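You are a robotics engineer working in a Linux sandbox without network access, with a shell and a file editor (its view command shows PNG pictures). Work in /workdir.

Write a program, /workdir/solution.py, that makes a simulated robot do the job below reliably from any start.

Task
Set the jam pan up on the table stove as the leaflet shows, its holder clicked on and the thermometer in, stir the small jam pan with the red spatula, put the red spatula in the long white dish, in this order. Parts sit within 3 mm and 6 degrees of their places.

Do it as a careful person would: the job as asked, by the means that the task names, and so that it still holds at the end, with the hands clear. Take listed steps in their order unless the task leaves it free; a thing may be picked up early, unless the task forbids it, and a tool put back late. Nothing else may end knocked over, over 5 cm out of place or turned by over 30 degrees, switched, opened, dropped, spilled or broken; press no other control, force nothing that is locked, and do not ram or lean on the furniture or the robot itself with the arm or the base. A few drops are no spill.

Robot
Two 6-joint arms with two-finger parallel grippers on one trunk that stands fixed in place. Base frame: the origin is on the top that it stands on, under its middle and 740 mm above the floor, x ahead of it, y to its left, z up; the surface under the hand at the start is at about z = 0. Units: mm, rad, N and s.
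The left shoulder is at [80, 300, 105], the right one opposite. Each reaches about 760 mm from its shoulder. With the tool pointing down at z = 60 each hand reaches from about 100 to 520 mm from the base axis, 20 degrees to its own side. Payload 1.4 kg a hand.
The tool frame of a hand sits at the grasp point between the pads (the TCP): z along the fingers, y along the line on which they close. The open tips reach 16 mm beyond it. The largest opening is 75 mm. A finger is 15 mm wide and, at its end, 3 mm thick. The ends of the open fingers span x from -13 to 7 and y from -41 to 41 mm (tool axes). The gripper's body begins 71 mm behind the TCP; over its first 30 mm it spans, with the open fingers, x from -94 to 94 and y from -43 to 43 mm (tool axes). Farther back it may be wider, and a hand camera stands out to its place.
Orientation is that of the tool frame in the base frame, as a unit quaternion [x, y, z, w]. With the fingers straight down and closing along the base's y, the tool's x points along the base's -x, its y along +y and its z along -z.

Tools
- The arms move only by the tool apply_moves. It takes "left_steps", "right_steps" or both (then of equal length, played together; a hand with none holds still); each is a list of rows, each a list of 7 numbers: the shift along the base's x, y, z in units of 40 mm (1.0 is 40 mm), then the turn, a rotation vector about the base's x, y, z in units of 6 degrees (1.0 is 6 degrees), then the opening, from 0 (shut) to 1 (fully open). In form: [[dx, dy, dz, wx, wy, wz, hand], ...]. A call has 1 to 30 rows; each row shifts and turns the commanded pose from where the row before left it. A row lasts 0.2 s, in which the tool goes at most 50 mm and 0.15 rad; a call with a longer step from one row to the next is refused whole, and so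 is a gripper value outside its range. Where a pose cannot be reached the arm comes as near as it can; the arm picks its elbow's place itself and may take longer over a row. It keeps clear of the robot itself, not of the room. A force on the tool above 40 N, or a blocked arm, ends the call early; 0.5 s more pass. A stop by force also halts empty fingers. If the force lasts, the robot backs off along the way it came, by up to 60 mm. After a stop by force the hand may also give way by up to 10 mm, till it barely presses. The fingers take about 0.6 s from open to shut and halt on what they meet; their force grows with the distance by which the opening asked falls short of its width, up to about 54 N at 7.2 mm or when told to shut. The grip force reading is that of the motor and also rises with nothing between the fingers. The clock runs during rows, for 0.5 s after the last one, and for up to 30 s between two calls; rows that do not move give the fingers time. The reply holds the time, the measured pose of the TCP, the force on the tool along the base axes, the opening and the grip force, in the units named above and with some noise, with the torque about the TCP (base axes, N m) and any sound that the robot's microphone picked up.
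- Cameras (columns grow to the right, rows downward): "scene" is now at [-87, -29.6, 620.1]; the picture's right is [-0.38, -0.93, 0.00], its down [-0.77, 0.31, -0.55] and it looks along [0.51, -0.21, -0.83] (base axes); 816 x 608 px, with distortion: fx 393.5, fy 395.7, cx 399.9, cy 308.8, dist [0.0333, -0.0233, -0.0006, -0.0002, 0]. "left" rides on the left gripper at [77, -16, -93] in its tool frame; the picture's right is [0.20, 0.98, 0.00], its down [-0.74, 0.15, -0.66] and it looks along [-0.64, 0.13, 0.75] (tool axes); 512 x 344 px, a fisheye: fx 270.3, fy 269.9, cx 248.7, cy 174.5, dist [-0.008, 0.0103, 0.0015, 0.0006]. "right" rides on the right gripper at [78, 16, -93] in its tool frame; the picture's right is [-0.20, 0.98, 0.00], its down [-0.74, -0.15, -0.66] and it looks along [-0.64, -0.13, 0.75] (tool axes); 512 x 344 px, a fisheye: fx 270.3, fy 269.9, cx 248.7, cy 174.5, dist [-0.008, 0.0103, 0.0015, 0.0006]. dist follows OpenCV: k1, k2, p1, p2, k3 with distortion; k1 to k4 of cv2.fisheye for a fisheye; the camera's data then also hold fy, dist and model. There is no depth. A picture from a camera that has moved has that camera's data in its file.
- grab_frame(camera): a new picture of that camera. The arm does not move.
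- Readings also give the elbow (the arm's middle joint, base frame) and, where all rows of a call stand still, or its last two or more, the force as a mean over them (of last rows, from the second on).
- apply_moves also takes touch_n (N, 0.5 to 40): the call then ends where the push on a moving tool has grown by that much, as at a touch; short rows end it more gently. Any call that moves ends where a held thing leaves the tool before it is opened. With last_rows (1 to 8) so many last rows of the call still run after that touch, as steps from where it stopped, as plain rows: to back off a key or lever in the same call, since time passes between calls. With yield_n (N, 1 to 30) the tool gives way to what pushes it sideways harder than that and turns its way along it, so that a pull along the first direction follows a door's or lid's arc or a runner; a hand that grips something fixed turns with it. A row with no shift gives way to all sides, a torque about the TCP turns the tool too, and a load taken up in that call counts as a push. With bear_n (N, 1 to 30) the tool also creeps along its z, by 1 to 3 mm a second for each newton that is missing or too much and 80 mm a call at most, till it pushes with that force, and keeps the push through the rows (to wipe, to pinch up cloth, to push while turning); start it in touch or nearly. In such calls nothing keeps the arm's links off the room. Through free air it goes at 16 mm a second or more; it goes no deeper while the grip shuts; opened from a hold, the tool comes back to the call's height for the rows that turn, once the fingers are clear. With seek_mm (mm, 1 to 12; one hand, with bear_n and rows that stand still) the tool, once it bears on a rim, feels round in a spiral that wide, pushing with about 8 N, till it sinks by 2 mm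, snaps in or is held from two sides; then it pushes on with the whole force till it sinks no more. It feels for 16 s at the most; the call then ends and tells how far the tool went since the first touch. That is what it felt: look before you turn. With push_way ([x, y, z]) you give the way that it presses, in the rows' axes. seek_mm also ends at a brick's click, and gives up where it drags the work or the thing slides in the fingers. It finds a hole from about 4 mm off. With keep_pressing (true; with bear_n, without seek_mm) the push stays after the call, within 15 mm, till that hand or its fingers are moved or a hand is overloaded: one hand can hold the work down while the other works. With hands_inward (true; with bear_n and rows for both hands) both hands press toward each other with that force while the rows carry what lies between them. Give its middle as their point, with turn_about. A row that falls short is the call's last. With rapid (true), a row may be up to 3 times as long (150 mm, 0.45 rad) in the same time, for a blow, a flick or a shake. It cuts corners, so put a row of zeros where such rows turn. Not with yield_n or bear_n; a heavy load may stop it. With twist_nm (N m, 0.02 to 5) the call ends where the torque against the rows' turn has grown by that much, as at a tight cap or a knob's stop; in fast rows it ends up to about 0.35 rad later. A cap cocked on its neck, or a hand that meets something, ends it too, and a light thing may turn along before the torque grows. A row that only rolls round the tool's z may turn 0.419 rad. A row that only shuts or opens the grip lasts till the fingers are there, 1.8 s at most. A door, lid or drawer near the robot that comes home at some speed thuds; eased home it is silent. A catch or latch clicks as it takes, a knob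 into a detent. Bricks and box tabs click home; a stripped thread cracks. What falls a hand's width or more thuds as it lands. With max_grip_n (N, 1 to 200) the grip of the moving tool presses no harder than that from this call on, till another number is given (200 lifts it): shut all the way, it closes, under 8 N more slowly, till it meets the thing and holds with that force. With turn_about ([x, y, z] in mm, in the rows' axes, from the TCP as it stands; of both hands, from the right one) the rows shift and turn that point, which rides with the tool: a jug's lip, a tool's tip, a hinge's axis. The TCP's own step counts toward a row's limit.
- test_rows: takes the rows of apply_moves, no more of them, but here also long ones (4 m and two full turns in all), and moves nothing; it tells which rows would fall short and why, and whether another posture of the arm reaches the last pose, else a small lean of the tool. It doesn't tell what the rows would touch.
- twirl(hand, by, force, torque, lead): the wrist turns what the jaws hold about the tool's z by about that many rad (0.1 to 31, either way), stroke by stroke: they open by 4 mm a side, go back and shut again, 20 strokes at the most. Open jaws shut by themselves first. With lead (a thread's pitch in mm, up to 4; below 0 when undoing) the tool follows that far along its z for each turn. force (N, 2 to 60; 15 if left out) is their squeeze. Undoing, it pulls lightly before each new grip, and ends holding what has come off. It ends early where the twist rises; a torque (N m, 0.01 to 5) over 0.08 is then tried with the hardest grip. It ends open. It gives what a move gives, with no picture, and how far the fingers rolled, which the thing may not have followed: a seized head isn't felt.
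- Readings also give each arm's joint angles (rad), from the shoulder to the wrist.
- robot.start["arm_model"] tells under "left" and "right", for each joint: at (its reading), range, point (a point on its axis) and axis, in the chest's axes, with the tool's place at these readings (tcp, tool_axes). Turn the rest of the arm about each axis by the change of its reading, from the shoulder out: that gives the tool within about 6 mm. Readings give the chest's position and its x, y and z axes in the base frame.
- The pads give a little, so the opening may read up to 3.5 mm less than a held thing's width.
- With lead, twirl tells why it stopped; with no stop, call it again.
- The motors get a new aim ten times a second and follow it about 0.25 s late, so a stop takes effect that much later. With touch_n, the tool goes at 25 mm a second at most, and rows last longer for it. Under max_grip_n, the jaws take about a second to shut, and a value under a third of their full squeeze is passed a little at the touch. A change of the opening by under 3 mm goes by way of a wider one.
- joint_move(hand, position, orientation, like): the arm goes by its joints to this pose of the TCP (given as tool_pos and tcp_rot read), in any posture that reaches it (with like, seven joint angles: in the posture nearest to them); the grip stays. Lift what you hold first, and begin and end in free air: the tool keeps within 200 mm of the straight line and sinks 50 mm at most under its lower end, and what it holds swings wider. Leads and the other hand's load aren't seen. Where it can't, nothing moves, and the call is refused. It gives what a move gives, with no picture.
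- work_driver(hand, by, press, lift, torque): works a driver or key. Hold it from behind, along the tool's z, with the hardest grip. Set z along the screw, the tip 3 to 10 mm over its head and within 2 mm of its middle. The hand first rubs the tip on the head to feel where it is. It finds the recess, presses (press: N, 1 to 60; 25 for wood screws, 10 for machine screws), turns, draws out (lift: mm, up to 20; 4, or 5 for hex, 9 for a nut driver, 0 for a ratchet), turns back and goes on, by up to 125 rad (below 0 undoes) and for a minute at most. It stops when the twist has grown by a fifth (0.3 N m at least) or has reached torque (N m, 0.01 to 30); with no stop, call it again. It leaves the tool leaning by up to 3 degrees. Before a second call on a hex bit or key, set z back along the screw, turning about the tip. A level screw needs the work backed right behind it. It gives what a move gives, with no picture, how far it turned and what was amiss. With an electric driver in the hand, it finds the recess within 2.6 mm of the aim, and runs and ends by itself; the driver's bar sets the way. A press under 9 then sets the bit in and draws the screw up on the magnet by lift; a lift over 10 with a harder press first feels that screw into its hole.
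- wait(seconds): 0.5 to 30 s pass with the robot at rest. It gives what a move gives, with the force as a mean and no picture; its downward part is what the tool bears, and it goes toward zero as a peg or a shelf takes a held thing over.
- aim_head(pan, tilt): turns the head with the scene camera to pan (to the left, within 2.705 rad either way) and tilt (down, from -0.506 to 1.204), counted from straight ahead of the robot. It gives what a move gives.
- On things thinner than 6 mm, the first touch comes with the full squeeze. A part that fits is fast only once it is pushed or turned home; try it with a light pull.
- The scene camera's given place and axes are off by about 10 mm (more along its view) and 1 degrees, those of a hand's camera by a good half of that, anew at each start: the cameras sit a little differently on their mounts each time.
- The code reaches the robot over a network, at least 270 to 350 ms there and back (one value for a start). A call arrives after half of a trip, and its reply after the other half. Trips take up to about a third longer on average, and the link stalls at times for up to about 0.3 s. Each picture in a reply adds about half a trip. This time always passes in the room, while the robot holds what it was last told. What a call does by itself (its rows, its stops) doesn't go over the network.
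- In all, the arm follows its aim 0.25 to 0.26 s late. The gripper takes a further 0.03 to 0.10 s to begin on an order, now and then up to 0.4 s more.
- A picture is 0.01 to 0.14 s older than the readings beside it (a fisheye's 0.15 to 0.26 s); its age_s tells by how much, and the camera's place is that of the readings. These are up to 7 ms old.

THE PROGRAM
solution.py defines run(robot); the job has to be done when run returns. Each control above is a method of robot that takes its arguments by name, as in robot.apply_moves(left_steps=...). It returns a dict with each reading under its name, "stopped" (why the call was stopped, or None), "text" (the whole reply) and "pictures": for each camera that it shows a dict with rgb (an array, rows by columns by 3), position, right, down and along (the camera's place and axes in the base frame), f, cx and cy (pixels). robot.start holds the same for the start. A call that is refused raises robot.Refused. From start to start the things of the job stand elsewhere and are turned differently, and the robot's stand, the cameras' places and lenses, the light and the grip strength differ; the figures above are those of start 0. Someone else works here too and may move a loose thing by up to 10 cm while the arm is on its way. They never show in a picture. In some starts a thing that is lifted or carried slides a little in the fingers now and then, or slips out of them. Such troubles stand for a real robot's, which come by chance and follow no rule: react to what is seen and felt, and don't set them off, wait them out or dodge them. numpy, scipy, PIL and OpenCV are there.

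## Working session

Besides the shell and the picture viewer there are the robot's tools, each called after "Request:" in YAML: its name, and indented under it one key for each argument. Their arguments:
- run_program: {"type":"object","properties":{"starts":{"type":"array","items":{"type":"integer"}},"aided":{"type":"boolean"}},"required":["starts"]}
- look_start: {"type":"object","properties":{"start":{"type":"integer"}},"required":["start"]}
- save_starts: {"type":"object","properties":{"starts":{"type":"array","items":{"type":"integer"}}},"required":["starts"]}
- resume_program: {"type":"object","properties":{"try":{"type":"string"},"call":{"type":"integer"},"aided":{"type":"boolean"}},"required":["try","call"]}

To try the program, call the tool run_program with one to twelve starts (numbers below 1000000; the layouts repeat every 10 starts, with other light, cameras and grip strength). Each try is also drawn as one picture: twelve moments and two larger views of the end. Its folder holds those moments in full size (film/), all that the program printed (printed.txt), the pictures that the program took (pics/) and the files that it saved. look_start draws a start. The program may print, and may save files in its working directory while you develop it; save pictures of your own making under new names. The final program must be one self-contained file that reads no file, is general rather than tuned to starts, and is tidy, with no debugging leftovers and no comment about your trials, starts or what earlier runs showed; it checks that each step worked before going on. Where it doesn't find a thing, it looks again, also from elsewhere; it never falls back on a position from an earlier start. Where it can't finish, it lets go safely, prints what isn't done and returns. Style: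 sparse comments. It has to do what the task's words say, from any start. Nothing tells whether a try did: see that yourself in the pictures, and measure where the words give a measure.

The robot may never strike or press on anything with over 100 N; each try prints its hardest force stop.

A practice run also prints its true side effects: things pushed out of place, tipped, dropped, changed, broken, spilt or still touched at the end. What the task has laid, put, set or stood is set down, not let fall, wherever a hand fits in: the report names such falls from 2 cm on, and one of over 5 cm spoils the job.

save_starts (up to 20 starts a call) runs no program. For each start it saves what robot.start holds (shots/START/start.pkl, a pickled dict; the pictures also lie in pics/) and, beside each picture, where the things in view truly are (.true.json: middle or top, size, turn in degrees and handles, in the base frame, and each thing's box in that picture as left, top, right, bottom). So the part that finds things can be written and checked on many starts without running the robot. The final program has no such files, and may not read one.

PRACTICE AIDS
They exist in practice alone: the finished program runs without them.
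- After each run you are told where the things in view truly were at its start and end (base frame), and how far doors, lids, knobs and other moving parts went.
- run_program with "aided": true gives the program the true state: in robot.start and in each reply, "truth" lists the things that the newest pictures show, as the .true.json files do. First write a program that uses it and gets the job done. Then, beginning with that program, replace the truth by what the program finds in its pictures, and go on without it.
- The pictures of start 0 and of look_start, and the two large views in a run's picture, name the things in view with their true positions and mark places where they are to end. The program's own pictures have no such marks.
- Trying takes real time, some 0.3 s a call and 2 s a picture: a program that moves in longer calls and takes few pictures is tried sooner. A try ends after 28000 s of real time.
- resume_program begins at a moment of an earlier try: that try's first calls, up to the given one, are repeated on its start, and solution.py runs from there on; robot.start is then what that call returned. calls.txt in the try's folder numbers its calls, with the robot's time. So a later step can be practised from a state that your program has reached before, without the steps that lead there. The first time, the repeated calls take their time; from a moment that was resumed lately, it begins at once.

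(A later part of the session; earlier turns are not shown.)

```bash
cd /workdir; ls; ls src dev; wc -l src/*; cat src/p1_geo.py
```

```text
dev
pics
runs
shots
solution.py
src
start0
tmp
dev:
G.json
base0.py
bun.pkl
bun.py
cam.py
cu.py
d1.pkl
d2.pkl
e1.py
e2.py
e3.py
e4.py
e5.py
ed.py
err.pkl
err.py
err2.py
ffit.py
kin.py
kin0.py
lib.py
mesh.py
mont.py
mounts.pkl
o1
o2
ov.py
plot.py
pm.py
r1.py
r2.py
r3.py
r4.py
rec.pkl
t.py
util.py
zoom.py

src:
p1_geo.py
p2_parts.py
p3_see.py
p4_find.py
  176 src/p1_geo.py
  180 src/p2_parts.py
  411 src/p3_see.py
  111 src/p4_find.py
  878 total
"""Sets up the table stove with its jam pan, stirs the jam and lays the spatula in the dish.

Lengths are in mm and angles in rad; poses are 4 x 4 matrices in the base frame.
"""
from collections import namedtuple
from itertools import product

import cv2
import numpy as np
from scipy.ndimage import gaussian_filter1d, maximum_filter1d
from scipy.spatial.transform import Rotation

PI = np.pi
DEG = PI / 180
X_AXIS, Y_AXIS, UP = np.eye(3)
RANDOM = np.random.default_rng(0)
norm = np.linalg.norm


# Geometry

def unit(v):
    v = np.asarray(v, float)
    return v / (norm(v, axis=-1, keepdims=True) + 1e-12)


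def wrap(a):
    return (a + PI) % (2 * PI) - PI


def circle(n):
    return np.arange(n) * 2 * PI / n


def rot(v):
    v = np.array(v, float)
    return Rotation.from_rotvec(v.reshape(-1, 3)).as_matrix().reshape(v.shape + (3,))


def pose(R=np.eye(3), p=(0, 0, 0)):
    T = np.zeros(np.broadcast_shapes(np.shape(R)[:-2], np.shape(p)[:-1]) + (4, 4))
    T[..., :3, :3], T[..., :3, 3], T[..., 3, 3] = R, p, 1
    return T


def shift(x=0.0, y=0.0, z=0.0):
    return pose(p=np.stack(np.broadcast_arrays(x, y, z), -1))


def turn(axis, angle):
    return pose(rot(np.multiply.outer(angle, axis)))


def inv(T):
    R = np.swapaxes(T[..., :3, :3], -1, -2)
    return pose(R, -(R @ T[..., :3, 3:])[..., 0])


def xf(T, P):
    """Points P (n x 3) in each of the frames T."""
    return P @ np.swapaxes(T[..., :3, :3], -1, -2) + T[..., None, :3, 3]


def twist(x):
    return pose(rot(x[..., 3:]), x[..., :3])


def six(T):
    return np.r_[T[:3, 3], Rotation.from_matrix(T[:3, :3]).as_rotvec()]


def adjoint(T):
    R = T[:3, :3]
    return np.block([[R, np.cross(T[:3, 3], R.T).T], [np.zeros((3, 3)), R]])


def heading(T):
    return np.arctan2(T[..., 1, 0] - T[..., 0, 1], T[..., 0, 0] + T[..., 1, 1])


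def spread(mm, degrees):
    return np.diag(np.r_[np.broadcast_to(mm, 3), np.broadcast_to(degrees, 3) * DEG] ** 2)


# The arms

SIDE = {"left": 1.0, "right": -1.0}
OTHER = {"left": "right", "right": "left"}
Q_LOW = np.array([-2.583, -1.536, 0.035, -1.536, 0.2, -2.059])
Q_HIGH = np.array([3.019, 2.059, 3.054, 1.536, 2.94, 2.059])
LINK_MASSES = [(1, 1.3, [0, 0, 132]), (2, 1.0, [120, 0, 55]), (3, 0.45, [60, 0, 5]), (4, 0.4, [35, 0, 0]),
               (5, 0.65, [85, 0, -15])]
MOUNT = {"left": pose(rot(np.radians([-34.34, -28.04, 74.67])), [77.5, -16, -93.2]),
         "right": pose(rot(np.radians([-29.51, -36.3, 96.8])), [77.5, 16, -93.2])}


def joint_axes(hand):
    s = SIDE[hand]
    return np.array([-s * UP, Y_AXIS, Y_AXIS, Y_AXIS, s * UP, -s * X_AXIS])


def link_frames(hand, q):
    offsets = [[60, 300 * SIDE[hand], 105], [20, 0, 0], [0, 0, 264], [245, 0, 60], [74, 0, 0], [0, 0, 0]]
    angles = q - np.array([0, 0, PI / 2, 0, PI / 2, 0])
    frames = [np.eye(4)]
    for i, axis in enumerate(joint_axes(hand)):
        frames.append(frames[-1] @ pose(rot(angles[..., i, None] * axis), offsets[i]))
    return frames[1:] + [frames[-1] @ shift(166.3, 0, -44) @ turn(Y_AXIS, PI / 2)]


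def fk(hand, q):
    return link_frames(hand, q)[-1]


def ik(hand, T):
    """Joint angles for tool poses, and their least distance to a limit (below 0: out of reach)."""
    s, R = SIDE[hand], T[..., :3, :3]
    wrist = T[..., :3, 3] - 44 * R[..., 0] - 166.3 * R[..., 2] - [60, 300 * s, 105]
    yaw, radius = np.arctan2(wrist[..., 1], wrist[..., 0]), np.hypot(wrist[..., 0], wrist[..., 1])
    cos, sin = np.cos(yaw)[..., None], np.sin(yaw)[..., None]
    ahead, across = cos * R[..., 0, :] + sin * R[..., 1, :], cos * R[..., 1, :] - sin * R[..., 0, :]
    pitch = np.arctan2(-R[..., 2, 2], ahead[..., 2])
    x, z = radius - 20 - 74 * np.cos(pitch), wrist[..., 2] + 74 * np.sin(pitch)
    a, b, d = 264.0, np.hypot(245, 60), np.hypot(x, z)
    lean = np.arctan2(x, z) - np.arccos(np.clip((a * a + d * d - b * b) / (2 * a * d), -1, 1))
    fore = np.arctan2(a * np.cos(lean) - z, x - a * np.sin(lean)) + np.arctan2(60, 245)
    q = np.stack([-s * yaw, lean, fore - lean + PI / 2, wrap(pitch - fore),
                  PI / 2 + s * np.arcsin(np.clip(across[..., 2], -1, 1)),
                  -s * np.arctan2(across[..., 0], across[..., 1])], -1)
    room = np.minimum(a + b - 4 - d, radius - 70) / 100
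    return q, np.minimum(np.minimum(q - Q_LOW, Q_HIGH - q).min(-1), room)


def joint_twists(hand, frames):
    axes = [F[:3, :3] @ axis for F, axis in zip(frames, joint_axes(hand))]
    return np.array([np.r_[np.cross(F[:3, 3], axis), axis] for F, axis in zip(frames, axes)]).T


def torques(hand, frames, point, force, link=5):
    """Joint torques in N m from a force that acts on a link at a point."""
    return np.r_[force, np.cross(point, force)] @ joint_twists(hand, frames) * (np.arange(6) <= link) / 1000


def finger_back(z):
    return -5.8 - 0.888 * (14.8 - z)


def finger_thickness(z):
    return np.interp(z, [-53.3, -11.8, 14.8], [24.7, 7.5, 2.7])


def finger_balls(opening):
    return np.array([(x, side * (opening / 2 + y), z, 0.5)
                     for z, n in ((15.5, 2), (6, 3), (-6, 3), (-20, 3), (-36, 4), (-53, 4))
                     for x in np.linspace(finger_back(z), 7, n) for y in (0, finger_thickness(z)) for side in (1, -1)])


def palm_balls(hand):
    y = -18 * SIDE[hand]
    return np.array([(x, y, -82, 23) for x, y in product((-72, -40, -8), (-38, 0, 38))]
                    + [(-44, 0, -125, 32), (-44, 0, -166, 34), (85, y, -102, 20), (55, y * 0.7, -110, 12),
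                       (25, y * 0.4, -116, 12), (0, y * 0.2, -120, 12)], float)


def arm_balls(hand, q, fingers=None):
    """Centres and radii of balls that cover an arm, with its fingers at an opening if one is given."""
    frames = link_frames(hand, q)
    groups = [(1, np.array([(0, 0, z, 38) for z in (0, 55, 110, 165, 215)] + [(0, 0, 264, 50)], float)),
              (2, np.array([(45, 0, 50, 50), (100, 0, 60, 42), (150, 0, 60, 40), (200, 0, 60, 40), (245, 0, 60, 42.0)])),
              (3, np.array([(35, 0, 0, 36), (74, 0, 40, 40.0)])), (6, palm_balls(hand))]
    if fingers is not None:
        groups.append((6, finger_balls(fingers)))
    return (np.concatenate([xf(frames[i], balls[:, :3]) for i, balls in groups], -2),
            np.concatenate([balls[:, 3] for _, balls in groups]))
```

```bash
cd /workdir; cat src/p2_parts.py
```

```text
# Shapes

class Mesh:
    """Closed triangle pieces, each with a paint, and the edges that a camera can see on them."""

    def __init__(self, *pieces):
        tris, ends, normals, paints = [], [], [], []
        for V, F, paint in pieces:
            V, where = np.unique(np.round(V, 4), axis=0, return_inverse=True)
            F = where.ravel()[F]
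            N = np.cross(V[F[:, 1]] - V[F[:, 0]], V[F[:, 2]] - V[F[:, 0]])
            F, N = F[norm(N, axis=1) > 1e-6], N[norm(N, axis=1) > 1e-6]
            if np.sum(N * V[F[:, 0]]) < 0:
                F, N = F[:, ::-1], -N
            E = np.sort(np.concatenate([F[:, [0, 1]], F[:, [1, 2]], F[:, [2, 0]]]), axis=1)
            order = np.lexsort(E.T)
            E, N = E[order], unit(np.tile(N, (3, 1)))[order]
            i = np.flatnonzero((E[1:] == E[:-1]).all(1) & (np.sum(N[1:] * N[:-1], 1) < 0.9999))
            tris.append(V[F])
            ends.append(V[E[i]])
            normals.append(np.stack([N[i], N[i + 1]], 1))
            paints += [paint] * len(i)
        self.tris, self.ends, self.normals = np.concatenate(tris), np.concatenate(ends), np.concatenate(normals)
        self.paints = np.array(paints)
        self.sharp = np.sum(self.normals[:, 0] * self.normals[:, 1], 1) < 0.6
        self.corners = np.unique(self.ends.reshape(-1, 3), axis=0)
        self.middle = (self.corners.min(0) + self.corners.max(0)) / 2
        self.radius = norm(self.corners - self.middle, axis=1).max()
        dense = np.concatenate(np.linspace(self.ends[:, 0], self.ends[:, 1], 12))
        self.skin = dense[np.unique(dense // (self.radius / 5), axis=0, return_index=True)[1]]

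    def edge_points(self, eye, spacing, most):
        """Points, directions, outward normals (zero on creases) and paints of the edges that face the eye."""
        a, b = self.ends[:, 0], self.ends[:, 1]
        front = np.einsum("ijk,ik->ij", self.normals, eye - a) > 0
        rim = front[:, 0] != front[:, 1]
        i = np.flatnonzero(rim | (self.sharp & front.all(1)))
        seen = norm(unit(a[i] - eye) - unit(b[i] - eye), axis=1)
        seen /= max(spacing, seen.sum() / most)
        total = np.r_[0, np.cumsum(seen)]
        at = np.arange(0.5, total[-1])
        k = np.searchsorted(total, at) - 1
        part, i = (at - total[k]) / seen[k], i[k]
        return (a[i] + part[:, None] * (b[i] - a[i]), unit(b[i] - a[i]), self.normals[i].sum(1) * rim[i, None],
                self.paints[i])


def loft(sections, paint, closed=False):
    S = np.asarray(sections, float)
    n, m = S.shape[:2]
    i, j = np.meshgrid(np.arange(n if closed else n - 1), np.arange(m), indexing="ij")
    a, b, c, d = (((i + di) % n * m + (j + dj) % m).ravel() for di, dj in ((0, 0), (0, 1), (1, 1), (1, 0)))
    F = [np.c_[a, b, c], np.c_[a, c, d]]
    if not closed:
        k = np.arange(1, m - 1)
        F += [np.c_[0 * k, k + 1, k], np.c_[0 * k, k, k + 1] + (n - 1) * m]
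    return S.reshape(-1, 3), np.concatenate(F), paint


def lathe(profile, paint, n=48):
    return loft([[(r * np.cos(a), r * np.sin(a), z) for r, z in profile] for a in circle(n)], paint, True)


def slab(x0, x1, y0, y1, z):
    return [(x0, y0, z), (x1, y0, z), (x1, y1, z), (x0, y1, z)]


def box(x0, x1, y0, y1, z0, z1, paint):
    return loft([slab(x0, x1, y0, y1, z) for z in (z0, z1)], paint)


def rounded(hx, hy, r, z, n=4):
    return [((hx - r) * sx + r * np.cos(a), (hy - r) * sy + r * np.sin(a), z)
            for k, (sx, sy) in enumerate(((1, 1), (-1, 1), (-1, -1), (1, -1)))
            for a in (k + np.linspace(0, 1, n)) * PI / 2]


def placed(piece, T):
    return xf(T, piece[0]), piece[1], piece[2]


def stove_mesh():
    top = 55.8
    return Mesh(loft([rounded(120.4, 120.4, 6, 7), rounded(120.4, 120.4, 6, 47.1), rounded(118.9, 118.9, 4.5, 50.6),
                      rounded(115.4, 115.4, 1, 52.1)], "cream"),
                box(-111.1, 111.1, -111.1, 111.1, 40, top, "steel"),
                lathe([(91, top + 0.01), (94.2, top + 0.01), (94.2, top + 3), (92.1, top + 3)], "steel"),
                lathe([(0, top), (9.4, top), (9.4, top + 6.7), (8.4, top + 9.3), (0, top + 9.3)], "steel", 24),
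                placed(lathe([(0, top), (2.2, top), (2.2, 68.5), (1, 72.5), (0, 72.5)], "white", 10), shift(0, -24.9)),
                placed(lathe([(0, 0), (13, 0), (12.6, 11), (0, 11)], "black", 20),
                       shift(72.5, -120.5, 29) @ turn(X_AXIS, PI / 2)))


def crown_mesh():
    gap = np.arcsin(5.9 / 28.8)
    outer = ([(0, -20.2), (4.1, -20.2), (5.9, -20.2)]
             + [(28.8 * np.sin(a), -28.8 * np.cos(a)) for a in np.linspace(gap, 2 * PI - gap, 37)]
             + [(-5.9, -20.2), (-4.1, -20.2)])
    inner = [(10.5 * np.sin(a), -10.5 * np.cos(a))
             for a in np.r_[0, 0.25, 0.5, np.linspace(0.6, 2 * PI - 0.6, 37), -0.5, -0.25]]
    return Mesh(loft([[(*i, 0), (*o, 0), (*o, 16.5), (*i, 16.5)] for o, i in zip(outer, inner)], "brass", True))


def support_mesh():
    prong = loft([[(a, -2.9, low), (a, 2.9, low), (b, 2.9, high), (b, -2.9, high)]
                  for a, low, b, high in ((82.4, 3, 86.5, 3), (82.4, 29, 86.5, 35.4), (36.5, 29, 36.5, 35.4))], "black")
    tip = loft([slab(79.9, 86.5, -2.9, 2.9, 35.4), slab(85.2, 86.5, -2.9, 2.9, 42.9)], "black")
    return Mesh(lathe([(81, 0), (88, 0), (88, 7.8), (81, 7.8)], "black"),
                *(placed(piece, T) for T in turn(UP, circle(4)) for piece in (prong, tip)))


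def pan_mesh():
    path = np.array([(72, -29.1), (99.9, -23.6), (104.1, -21.4), (105.9, -17.6)])
    path = np.r_[path, path[::-1] * [1, -1]]
    ways = unit(np.diff(path, axis=0))
    ways = unit(np.r_[ways[:1], ways[1:] + ways[:-1], ways[-1:]])
    handle = loft([[(x + 4.2 * np.cos(a) * v, y - 4.2 * np.cos(a) * u, 67.7 + 4.2 * np.sin(a)) for a in circle(10)]
                   for (x, y), (u, v) in zip(path, ways)], "purple")
    wall = [(0, 0), (72.4, 0), (75.4, 3), (77.9, 75.5), (74.8, 75.5), (72.2, 8), (68.2, 4), (0, 4)]
    rib = lathe([(0, 53), (2.8, 54), (2.8, 73.5), (0, 74.5)], "red", 10)
    return Mesh(lathe(wall, "purple"), handle, placed(handle, turn(UP, PI)),
                *(placed(rib, shift(x, 79.3)) for x in (-13, 13)))


def holder_mesh():
    half = np.array([((9.1, -14.1), (9.1, -11.3)), ((17.9, -14.1), (15, -11.3)), ((17.9, 1.7), (15, -1.4))])
    sleeve = [[(*a, 0), (*b, 0), (*b, 28.3), (*a, 28.3)] for a, b in np.r_[half, half[::-1] * [-1, 1]]]
    clip = [[(-9, *a), (9, *a), (9, *b), (-9, *b)]
            for a, b in (((2, 16.8), (2, 32.2)), ((9.4, 16.8), (13.6, 32.2)), ((12.1, 2.2), (13.6, 2.2)))]
    return Mesh(loft(sleeve, "red"), loft(clip, "red"))


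def thermometer_mesh():
    return Mesh(loft([slab(-w, w, -t, t, z) for w, t, z in ((8.4, 1.5, 0), (13.9, 3.1, 10.8), (13.9, 3.1, 180))], "steel"),
                box(-11.6, 11.6, -3.4, -2, 12, 162.5, "white"), box(-14.4, 14.4, -5, 5, 168.5, 205, "black"))


def spatula_mesh():
    def ovals(*sizes):
        return [[(w * np.cos(a), t * np.sin(a), z) for a in circle(12)] for w, t, z in sizes]
    return Mesh(loft(ovals((19.4, 1, 0), (25.4, 1.5, 7), (26.4, 3, 58.4), (12.3, 5, 79.8)), "red"),
                loft(ovals((9.2, 4.1, 70), (9.2, 4.1, 243), (4.2, 3.1, 250)), "white"))


def dish_mesh():
    return Mesh(loft([rounded(141, 41, 25, 0, 7), rounded(145, 45, 29, 15, 7)], "white"))


def finger_mesh(side):
    def section(z):
        inner, outer, back = 0.0447 * (14.8 - z) - 0.08, finger_thickness(z), finger_back(z)
        return [(6.97, side * inner, z), (6.9, side * outer, z), (back + 2, side * outer * 0.6, z), (back, side * inner, z)]
    return Mesh(loft([section(z) for z in (14.8, -11.8, -53.3, -75)], "black"))


def lid_mesh():
    profile = [(0, 0), (9, 0), (9, 6.3), (25.4, 6.3), (26.4, 7.3), (26.4, 13.7), (25.4, 14.7), (0, 16)]
    return Mesh(lathe(profile, "black", 36))


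BOARD, PLATE, DISH_FLOOR = 10.0, 55.8, 4.0
LYING = turn(X_AXIS, -PI / 2)
# symmetry: the turns in which a body looks the same; rests: how it may lie on what is under it;
# slack: how far its height and tilt may differ from that (mm, degrees); clarity: the score of a true fit.
Part = namedtuple("Part", "mesh symmetry rests slack clarity")
PARTS = {
    "stove": Part(stove_mesh(), 4, [shift()], (0.5, 0.15), 0.30),
    "pan": Part(pan_mesh(), 2, [shift()], (1.5, 0.7), 0.42),
    "support": Part(support_mesh(), 4, [shift()], (1.5, 1), 0.48),
    "spatula": Part(spatula_mesh(), 1, [shift(z=17) @ LYING], (4, 1.5), 0.55),
    "lid": Part(lid_mesh(), 36, [shift(z=1.5)], (2, 2), 0.72),
    "dish": Part(dish_mesh(), 2, [shift()], (0.5, 0.2), 0.5),
    "thermometer": Part(thermometer_mesh(), 1, [shift(z=17) @ LYING], (4, 1.5), 0.4),
    "crown": Part(crown_mesh(), 36, [shift()], (1.5, 1), 0.42),
    "holder": Part(holder_mesh(), 1, [shift(z=13) @ turn(X_AXIS, 3 * DEG)], (4, 3), 0.37)}
MESH = {name: part.mesh for name, part in PARTS.items()}
FINGERS = {1: finger_mesh(1), -1: finger_mesh(-1)}
PALM = Mesh(box(-80, 14, -75, 75, -130, -58, "black"))
```

```bash
cd /workdir; cat src/p3_see.py
```

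```text
# Pictures

# Middle and width of each paint in log lightness and in Lab chroma over lightness.
PAINTS = {
    "black": ([3.1, 0.03, 0.11], [0.6, 0.2, 0.28]), "brass": ([3.8, 0.2, 0.68], [0.8, 0.2, 0.16]),
    "cream": ([4.15, -0.01, 0.18], [0.9, 0.1, 0.15]), "purple": ([3.95, 0.14, -0.02], [0.8, 0.11, 0.22]),
    "red": ([3.8, 0.76, 0.52], [0.9, 0.33, 0.28]), "steel": ([4.1, 0.02, 0.09], [0.8, 0.11, 0.18]),
    "white": ([4.35, 0.0, 0.12], [0.65, 0.09, 0.15])}
Fit = namedtuple("Fit", "T information score border count share")


def tone(lab):
    light = np.maximum(lab[..., :1], 0) + 16
    return np.concatenate([np.log(light), lab[..., 1:] / light], -1)


def likeness(tones, middle, width):
    return 1 / (1 + np.sum(((tones - np.float32(middle)) / np.float32(width)) ** 2, -1) ** 2)


def white_balance(pictures):
    """Gains that bring the brightest pale spots of a camera's pictures to a standard off-white."""
    rgb = np.concatenate([cv2.blur(np.float32(picture["rgb"]), (3, 3))[::3, ::3].reshape(-1, 3) for picture in pictures])
    rgb = rgb[(rgb.max(1) < 250) & (rgb.min(1) > 0.62 * rgb.max(1))]
    return np.array([0.74, 0.72, 0.66]) / np.median(rgb[rgb[:, 1] >= np.percentile(rgb[:, 1], 92)], axis=0)


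def behind(P, tris):
    """Which points a closed mesh hides; both are given in the camera's frame."""
    a, b, c = tris[:, 0], tris[:, 1], tris[:, 2]
    out = np.zeros(len(P), bool)
    rays = unit(tris.reshape(-1, 3))
    axis = unit(rays.min(0) + rays.max(0))
    widest = (rays @ axis).min()
    near = unit(P) @ axis >= (widest if widest > 0 else -1)
    if near.any():
        volume = np.sum(a * np.cross(b, c), 1)
        k = volume < -1e-3
        Q = np.float32(P[near] - 0.6 * unit(P[near]))
        u, v, w = (Q @ np.float32(np.cross(m[k], n[k]) / volume[k, None]).T for m, n in ((b, c), (c, a), (a, b)))
        out[near] = ((u >= 0) & (v >= 0) & (w >= 0) & (u + v + w > 1)).any(1)
    return out


def camera_pose(picture):
    axes = np.array([picture["right"], picture["down"], picture["along"]], float).T
    return pose(Rotation.from_matrix(axes).as_matrix(), picture["position"])


class Shot:
    """One picture with its lens, and what of the robot stands in its view."""

    def __init__(self, camera, picture, gains):
        self.camera, self.T, self.q = camera, camera_pose(picture), {}
        rgb = np.float32(picture["rgb"] * gains).clip(0, 1)
        self.lab = cv2.GaussianBlur(cv2.cvtColor(rgb, cv2.COLOR_RGB2Lab), (0, 0), 0.6)
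        self.f = np.array([picture["f"], picture.get("fy", picture["f"])], float)
        self.c = np.array([picture["cx"], picture["cy"]], float)
        self.k = np.r_[np.asarray(picture.get("dist", []), float), np.zeros(5)][:5]
        self.fisheye = picture.get("model") == "fisheye"
        self.size = np.array(self.lab.shape[1::-1])
        self.gripper = np.zeros(self.lab.shape[:2], np.uint8)
        self.robot_tris, self.balls, self.radii = [], np.zeros((0, 3)), np.zeros(0)

    def lens(self, P):
        k = self.k
        if self.fisheye:
            r = np.hypot(P[..., 0], P[..., 1]) + 1e-9
            t = np.arctan2(r, P[..., 2])
            s = np.minimum(t, 1.3) ** 2
            u = P[..., :2] * (t * (1 + s * (k[0] + s * (k[1] + s * (k[2] + s * k[3])))) / r)[..., None]
        else:
            x, y = (P[..., i] / np.maximum(P[..., 2], 1e-3) for i in (0, 1))
            s = np.minimum(x * x + y * y, 2.5)
            g = 1 + s * (k[0] + s * (k[1] + s * k[4]))
            u = np.stack([x * g + 2 * k[2] * x * y + k[3] * (s + 2 * x * x),
                          y * g + 2 * k[3] * x * y + k[2] * (s + 2 * y * y)], -1)
        return u * self.f + self.c

    def inside(self, P, border=4):
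        uv = self.lens(P)
        ok = (P[..., 2] > 20) & (uv > border).all(-1) & (uv < self.size - 1 - border).all(-1)
        return ok & (norm(uv - self.c, axis=-1) < (284 - border if self.fisheye else 1.4 * self.f[0]))

    def under_gripper(self, uv):
        u, v = np.moveaxis(np.clip(np.rint(uv), 0, self.size - 1).astype(int), -1, 0)
        return self.gripper[v, u] > 0

    def under_arm(self, P):
        along = unit(P) @ self.balls.T
        return ((np.sum(self.balls ** 2, 1) - along ** 2 < self.radii ** 2) & (along > self.radii)
                & (along < norm(P, axis=-1, keepdims=True))).any(-1)


class Outline:
    """The visible edge points of a mesh at the pose T in the camera's frame."""

    def __init__(self, shot, mesh, T, screens=(), most=500, near=False):
        P, D, N, paints = mesh.edge_points(inv(T)[:3, 3], 2.5 / shot.f[0], most)
        Q = xf(T, P)
        k = np.flatnonzero(~behind(Q, xf(T, mesh.tris)))
        whole = len(k)
        k = k[shot.inside(Q[k])]
        k = k[~shot.under_arm(Q[k])]
        k = k[~(shot.under_gripper(shot.lens(Q[k])) & ((paints[k] == "black") | (norm(Q[k], axis=1) > 140)))]
        for tris in screens:
            k = k[~behind(Q[k], tris)]
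        self.shot, self.count, self.share = shot, len(k), len(k) / max(whole, 1)
        self.P, self.paints, self.rim, self.range = P[k], paints[k], N[k].any(1), norm(Q[k], axis=1)
        self.uv = shot.lens(Q[k])
        slope = np.stack([(shot.lens(Q[k] + 0.01 * axis) - self.uv) / 0.01 for axis in T[:3, :3].T], -1)
        along = unit(np.einsum("ijk,ik->ij", slope, D[k]))
        normal = along[:, ::-1] * [-1, 1]
        g = np.einsum("ij,ijk->ik", normal, slope)
        outward = np.where(np.sum(g * N[k], 1) < 0, -1, 1)[:, None]
        self.along, self.normal, self.J = along, normal * outward, np.c_[g, np.cross(self.P, g)] * outward

    def scan(self, reach):
        """Contrast, and how like the wanted edge it is, at each half pixel across each point."""
        at = self.uv[:, None] + np.arange(-reach - 2, reach + 2.1, 0.5)[:, None] * self.normal[:, None]
        a, b, c = (cv2.remap(self.shot.lab, np.float32(at + side * self.along[:, None]), None, cv2.INTER_CUBIC,
                             borderMode=cv2.BORDER_REPLICATE) for side in (-1.2, 0, 1.2))
        lab, askew = (a + b + c) / 3, np.sum((a - c)[:, 4:-4] ** 2, 2)
        contrast = norm(lab[:, 6:-2] + lab[:, 5:-3] - lab[:, 3:-5] - lab[:, 2:-6], axis=2) / 3
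        like = self.likeness(lab)
        within, without = like[:, :-8], like[:, 8:]
        match = np.where(self.rim[:, None], within * (1 - 0.4 * without), np.maximum(within, without))
        contrast[self.shot.under_gripper(at[:, 4:-4]) & (self.range[:, None] > 140)] = 0
        return contrast, contrast ** 2 / (contrast ** 2 + askew + 2.5) * (0.3 + 0.7 * match)

    def border(self):
        """How clearly the paint ends at the silhouette."""
        at = self.uv[:, None] + np.array([-3, -2, -1, 2.5, 4])[:, None] * self.normal[:, None]
        like = self.likeness(cv2.remap(self.shot.lab, np.float32(at), None, cv2.INTER_LINEAR))
        step = (like[:, :3].max(1) - like[:, 3:].mean(1)).clip(0.03)
        groups = [self.rim & (self.paints == paint) for paint in set(self.paints)]
        logs = [np.log(step[k].mean()) for k in groups if k.sum() > 0.12 * self.rim.sum()]
        return np.exp(np.mean(logs)) if logs else 0.0

    def likeness(self, lab):
        return likeness(tone(lab), *np.moveaxis(np.array([PAINTS[paint] for paint in self.paints])[:, None], 2, 0))

    def offsets(self, width):
        """How far the best nearby edge lies from each point, in pixels, and how good it is."""
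        contrast, quality = self.scan(5)
        steps = np.arange(-4.5, 4.6, 0.5)
        a, b, c = contrast[:, :-2], contrast[:, 1:-1], contrast[:, 2:]
        quality = quality[:, 1:-1] * ((b >= a) & (b > c))
        best = np.argmax(quality * b ** 0.3 * np.exp(-0.5 * (steps / width) ** 2), 1)
        a, b, c, quality = (v[np.arange(self.count), best] for v in (a, b, c, quality))
        return steps[best] + np.clip(0.25 * (a - c) / np.minimum(a - 2 * b + c, -1e-6), -0.3, 0.3), quality


def search(outline, scatter, penalty):
    """The twist, drawn from about scatter, that lays an outline best on the picture's edges."""
    root = np.linalg.cholesky(scatter)
    reach = int(min(3 * norm(outline.J @ root) / outline.count ** 0.5 + 3, 70))
    quality = outline.scan(reach)[1]
    keep = np.arange(0, outline.count, 1 + outline.count // 200)
    quality, J = quality[keep], outline.J[keep]
    mean, rows = np.zeros(6), np.arange(len(keep))[:, None]
    for _ in range(6):
        blur = max(0.5 * norm(J @ root) / len(keep) ** 0.5, 0.5)
        soft = gaussian_filter1d(maximum_filter1d(quality, 2 * int(blur) + 1), blur)
        soft[:, [0, -1]] = soft.mean(1, keepdims=True)
        x = mean + RANDOM.normal(size=(900, 6)) @ root.T
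        columns = np.clip(2 * (J @ x.T + reach) + 0.5, 0, 4 * reach).astype(int)
        best = x[np.argsort(penalty(x) - soft[rows, columns].mean(0))[:40]]
        mean, root = best.mean(0), np.linalg.cholesky(1.2 * np.cov(best.T) + 1e-6 * scatter)
    return mean


def align(trace, T0, cov):
    """Fits a pose near T0 to a picture; trace gives the outline for a pose."""
    T, scatter, prior = T0, cov, np.linalg.inv(cov)
    outline = trace(T)
    while outline.count >= 12 and np.sum(outline.J @ scatter * outline.J) > outline.count:
        x0 = six(inv(T0) @ T)
        T = T @ twist(search(outline, scatter, lambda x: 0.002 * np.sum((x + x0) @ prior * (x + x0), 1)))
        outline, scatter = trace(T), scatter * 0.12
    for width in (2.0, 1.2):
        if outline.count < 12:
            return None
        r, quality = outline.offsets(width)
        sigma = np.hypot(0.4, 0.3 * outline.shot.f[0] / outline.range)
        x0, x = six(inv(T0) @ T), np.zeros(6)
        for _ in range(4):
            agree = 1 / (1 + ((r - outline.J @ x) / (width * sigma)) ** 2)
            weight = quality * agree / sigma ** 2 * 1.2 / outline.count ** 0.5
            information = outline.J.T @ (outline.J * weight[:, None])
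            x = np.linalg.solve(information + prior, outline.J.T @ (weight * r) - prior @ x0)
        score = np.mean(quality * np.exp(-0.5 * ((r - outline.J @ x) / (2 * sigma)) ** 2))
        T = T @ twist(x)
        fit = Fit(T, information, score, outline.border(), outline.count, outline.share)
        outline = trace(T) if width > 1.5 else outline
    return fit


# What the robot believes

class World:
    """A tree of frames (cameras, arms, things) whose errors share one Kalman filter."""

    def __init__(self, start):
        names = ["scene camera", *MESH] + [h + part for h in SIDE for part in ("", " base", " joints", " sag", " camera")]
        self.slot = {name: slice(6 * i, 6 * i + 6) for i, name in enumerate(names)}
        self.P = np.zeros((6 * len(names),) * 2)
        self.local, self.parent, self.values = {}, {}, {}
        self.q, self.link_q, self.opening, self.told_mount, self.gains = {}, {}, {}, {}, {}
        self.put("scene camera", camera_pose(start["pictures"]["scene"]), spread([8, 8, 14], 0.8))
        for hand in SIDE:
            tool = read_pose(start, hand)
            self.q[hand] = self.link_q[hand] = ik(hand, tool)[0]
            self.opening[hand] = start[hand + "_opening"]
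            self.told_mount[hand] = inv(tool) @ camera_pose(start["pictures"][hand])
            for part, mean, deviation in ((" joints", [0, 0.5, 0.5, 0, 0, 0], [0.45, 0.7, 0.7, 2.6, 1.8, 2.6]),
                                          (" sag", [0, 0.04, 0, 0.3, 0.7, 0.5], [0.01, 0.04, 0.04, 0.2, 0.2, 0.3])):
                self.values[hand + part] = np.radians(mean)
                self.P[self.slot[hand + part], self.slot[hand + part]] = np.diag(np.radians(deviation) ** 2)
            self.put(hand + " base", turn(Y_AXIS, -DEG), spread([11, 3.5, 3], [0.25, 0.5, 0.05]))
            self.put(hand, np.eye(4), TOOL_NOISE, hand + " base")
            self.put(hand + " camera", MOUNT[hand], spread([4, 4, 8], 0.5), hand)

    def put(self, name, local, cov, parent=None):
        s = self.slot[name]
        self.local[name], self.parent[name] = local, parent
        self.P[s], self.P[:, s] = 0, 0
        self.P[s, s] = cov

    def chain(self, name):
        """A frame's pose, and how its twist in the base frame depends on the filter's state."""
        if name is None:
            return np.eye(4), np.zeros((6, len(self.P)))
        T, J = self.chain(self.parent[name])
        if name in SIDE:
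            load = self.load(name, self.q[name])
            frames = link_frames(name, self.link_q[name] + self.bend(name, self.q[name]))
            J[:, self.slot[name + " joints"]] = adjoint(T) @ joint_twists(name, frames)
            J[:, self.slot[name + " sag"]] = J[:, self.slot[name + " joints"]] * load
            T = T @ frames[-1] @ TOOL_OFFSET
        T = T @ self.local[name]
        J[:, self.slot[name]] = adjoint(T)
        return T, J

    def __getitem__(self, name):
        return self.chain(name)[0]

    def load(self, hand, q):
        frames = link_frames(hand, q)
        return sum(torques(hand, frames, xf(frames[i], np.array([at]))[0], -9.81 * kg * UP, i)
                   for i, kg, at in LINK_MASSES) - [0, 5, 5.3, 0.5, 0, 0]

    def bend(self, hand, q):
        return self.values[hand + " joints"] + self.values[hand + " sag"] * self.load(hand, q)

    def motor_angles(self, hand, T):
        """The readings at which a tool truly has the pose T."""
        q = ik(hand, inv(self.local[hand + " base"]) @ T @ inv(TOOL_OFFSET @ self.local[hand]))[0]
        return q - self.bend(hand, q)

    def moved(self, hand, q):
        s, keep = self.slot[hand], np.exp(-np.abs(q - self.q[hand]).max() / 0.5)
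        self.q[hand], self.link_q[hand] = q, np.clip(self.link_q[hand], q - BACKLASH, q + BACKLASH)
        self.local[hand] = twist(keep * six(self.local[hand]))
        self.P[s] *= keep
        self.P[:, s] *= keep
        self.P[s, s] += (1 - keep ** 2) * TOOL_NOISE

    def things(self):
        return [name for name in MESH if name in self.local]

    def middle(self, name):
        return xf(self[name], MESH[name].middle)[0]

    def looseness(self, name, mm, degrees):
        """A thing's own covariance for sliding on what it stands on, or between the fingers."""
        if self.parent[name] in SIDE:
            A, cov = adjoint(inv(self.local[name])), spread([mm, 0.3 * mm, mm], [0.5 * degrees, degrees, 0.5 * degrees])
        else:
            A = adjoint(inv(self[name]) @ pose(p=self.middle(name)))
            height, tilt = np.minimum(PARTS[name].slack, (mm, degrees))
            cov = spread([mm, mm, height], [tilt, tilt, degrees])
        return A @ cov @ A.T

    def enter(self, name, T, mm, degrees, parent=None):
        self.put(name, inv(self[parent]) @ T, 0, parent)
        self.loosen(name, mm, degrees)

    def loosen(self, name, mm, degrees):
        self.P[self.slot[name], self.slot[name]] += self.looseness(name, mm, degrees)

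    def relative(self, frame, name):
        """A thing's pose in a frame, how its own twist depends on the state, and that twist's covariance."""
        (A, JA), (B, JB) = self.chain(frame), self.chain(name)
        H = adjoint(inv(B)) @ (JB - JA)
        return inv(A) @ B, H, H @ self.P @ H.T + spread(0.01, 0.001)

    def correct(self, frame, name, fit):
        for _ in range(3):
            T, H, S = self.relative(frame, name)
            error = six(inv(T) @ fit.T)
            weight = np.linalg.solve(np.eye(6) + fit.information @ S, fit.information)
            if error @ weight @ error < 30:
                break
            self.loosen(name, max(norm(error[:3]), 1), max(norm(error[3:]) / DEG, 1))
        gain = self.P @ H.T @ weight
        self.P -= gain @ H @ self.P
        self.P = (self.P + self.P.T) / 2
        step = gain @ error
        for key in self.local:
            self.local[key] = self.local[key] @ twist(step[self.slot[key]])
        for key in self.values:
            self.values[key] = self.values[key] + step[self.slot[key]]

    def fingers(self, hand):
        return {side: shift(0, side * self.opening[hand] / 2) for side in FINGERS}

    def find_mount(self, hand, picture):
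        """Measures where a hand's camera sits from the outline of its open fingers."""
        shot = Shot(hand, picture, self.gains[hand])
        mesh = Mesh(*((xf(T, FINGERS[side].tris.reshape(-1, 3)), np.arange(FINGERS[side].tris.size // 3).reshape(-1, 3),
                       "black") for side, T in self.fingers(hand).items()))
        mesh.sharp[:] = False
        cuff = Mesh(box(-80, 8, -70, 70, -130, -44, "black"))
        A = adjoint(MOUNT[hand])
        fits = [align(lambda T: Outline(shot, mesh, T, [xf(T, cuff.tris)], 900), inv(MOUNT[hand]),
                      A @ spread([4, 4, 8], 0.4) @ A.T) for _ in range(4)]
        fit = max(filter(None, fits), key=lambda fit: fit.score)
        self.put(hand + " camera", inv(fit.T), spread(0.25, 0.08), hand)
        return fit.score

    def shot(self, camera, picture):
        shot = Shot(camera + " camera", picture, self.gains[camera])
        if camera in SIDE:
            self.moved(camera, ik(camera, camera_pose(picture) @ inv(self.told_mount[camera]))[0])
        shot.T, shot.q = self[shot.camera], dict(self.q)
        view = inv(shot.T)
        for hand in SIDE:
            tool = view @ self[hand]
            tris = [xf(tool @ T, FINGERS[side].tris) for side, T in self.fingers(hand).items()]
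            shot.robot_tris += tris
            centres, radii = arm_balls(hand, ik(hand, self[hand])[0])
            count = 10 if hand == camera else len(radii)
            shot.balls, shot.radii = np.r_[shot.balls, xf(view, centres[:count])], np.r_[shot.radii, radii[:count] + 6]
            if hand == camera:
                for corners in np.concatenate(tris + [xf(tool, PALM.tris)]):
                    rim = np.concatenate(np.linspace(corners, np.roll(corners, -1, 0), 8, axis=1))
                    if (rim[:, 2] > 5).any():
                        cv2.fillPoly(shot.gripper, [np.int32(np.rint(shot.lens(rim[rim[:, 2] > 5])))], 1)
                shot.gripper = cv2.dilate(shot.gripper, np.ones((7, 7), np.uint8))
        return shot

    def recall(self, shot):
        """Goes back to the arms' postures of an earlier picture."""
        for hand in SIDE:
            self.moved(hand, shot.q[hand])
        shot.T = self[shot.camera]
        return shot

    def screens(self, shot, name):
        view = inv(shot.T)
        return shot.robot_tris + [xf(view @ self[other], MESH[other].tris) for other in self.things() if other != name]

    def tracer(self, shot, name):
        screens = self.screens(shot, name)
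        return lambda T: Outline(shot, MESH[name], T, screens)

    def measure(self, shot, name, wide=True):
        T, _, S = self.relative(shot.camera, name)
        trace = self.tracer(shot, name)
        fit = align(trace, T, 2 * S + self.looseness(name, 0.7, 0.7))
        if wide and fit and fit.share > 0.3 and merit(name, fit) < 0.95:
            other = align(trace, T, 2 * S + self.looseness(name, 7, 5))
            if merit(name, other) > merit(name, fit) + 0.12 and other.share > 0.3:
                return other
        return fit

    def observe(self, shot, names=None):
        """Corrects the beliefs by a picture, beginning with what shows best; gives the fits that were believed."""
        names, seen = [name for name in names or MESH if name in self.local], {}
        fits = {name: self.measure(shot, name) for name in names}
        order = sorted((name for name in names if fits[name]), key=lambda name: -evidence(name, fits[name]))
        for name in order:
            fit = self.measure(shot, name) if seen else fits[name]
            T, _, S = self.relative(shot.camera, name)
            doubt = np.trace(S[:3, :3]) ** 0.5 / MESH[name].radius
            if merit(name, fit) > 0.6 and fit.share > min(0.15 + 2 * doubt, 0.45):
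                self.loosen(name, 0.1, 0.1)
                self.correct(shot.camera, name, fit)
                seen[name], shot.T = fit, self[shot.camera]
        return seen


def merit(name, fit):
    """How well a fit matches; about 1 where the thing truly is."""
    return fit.score * fit.border ** 0.35 / PARTS[name].clarity if fit else 0.0


def evidence(name, fit):
    return (merit(name, fit) - 0.5) * (fit.count * fit.share) ** 0.5


BACKLASH = np.radians([0.2, 0.04, 0.02, 0.06, 0.14, 0.17])
TOOL_NOISE = spread(0.8, 0.2)
TOOL_OFFSET = shift(-0.9)


def read_pose(reply, hand):
    return pose(Rotation.from_quat(reply[hand + "_tcp_rot"]).as_matrix(), reply[hand + "_tool_pos"])
```

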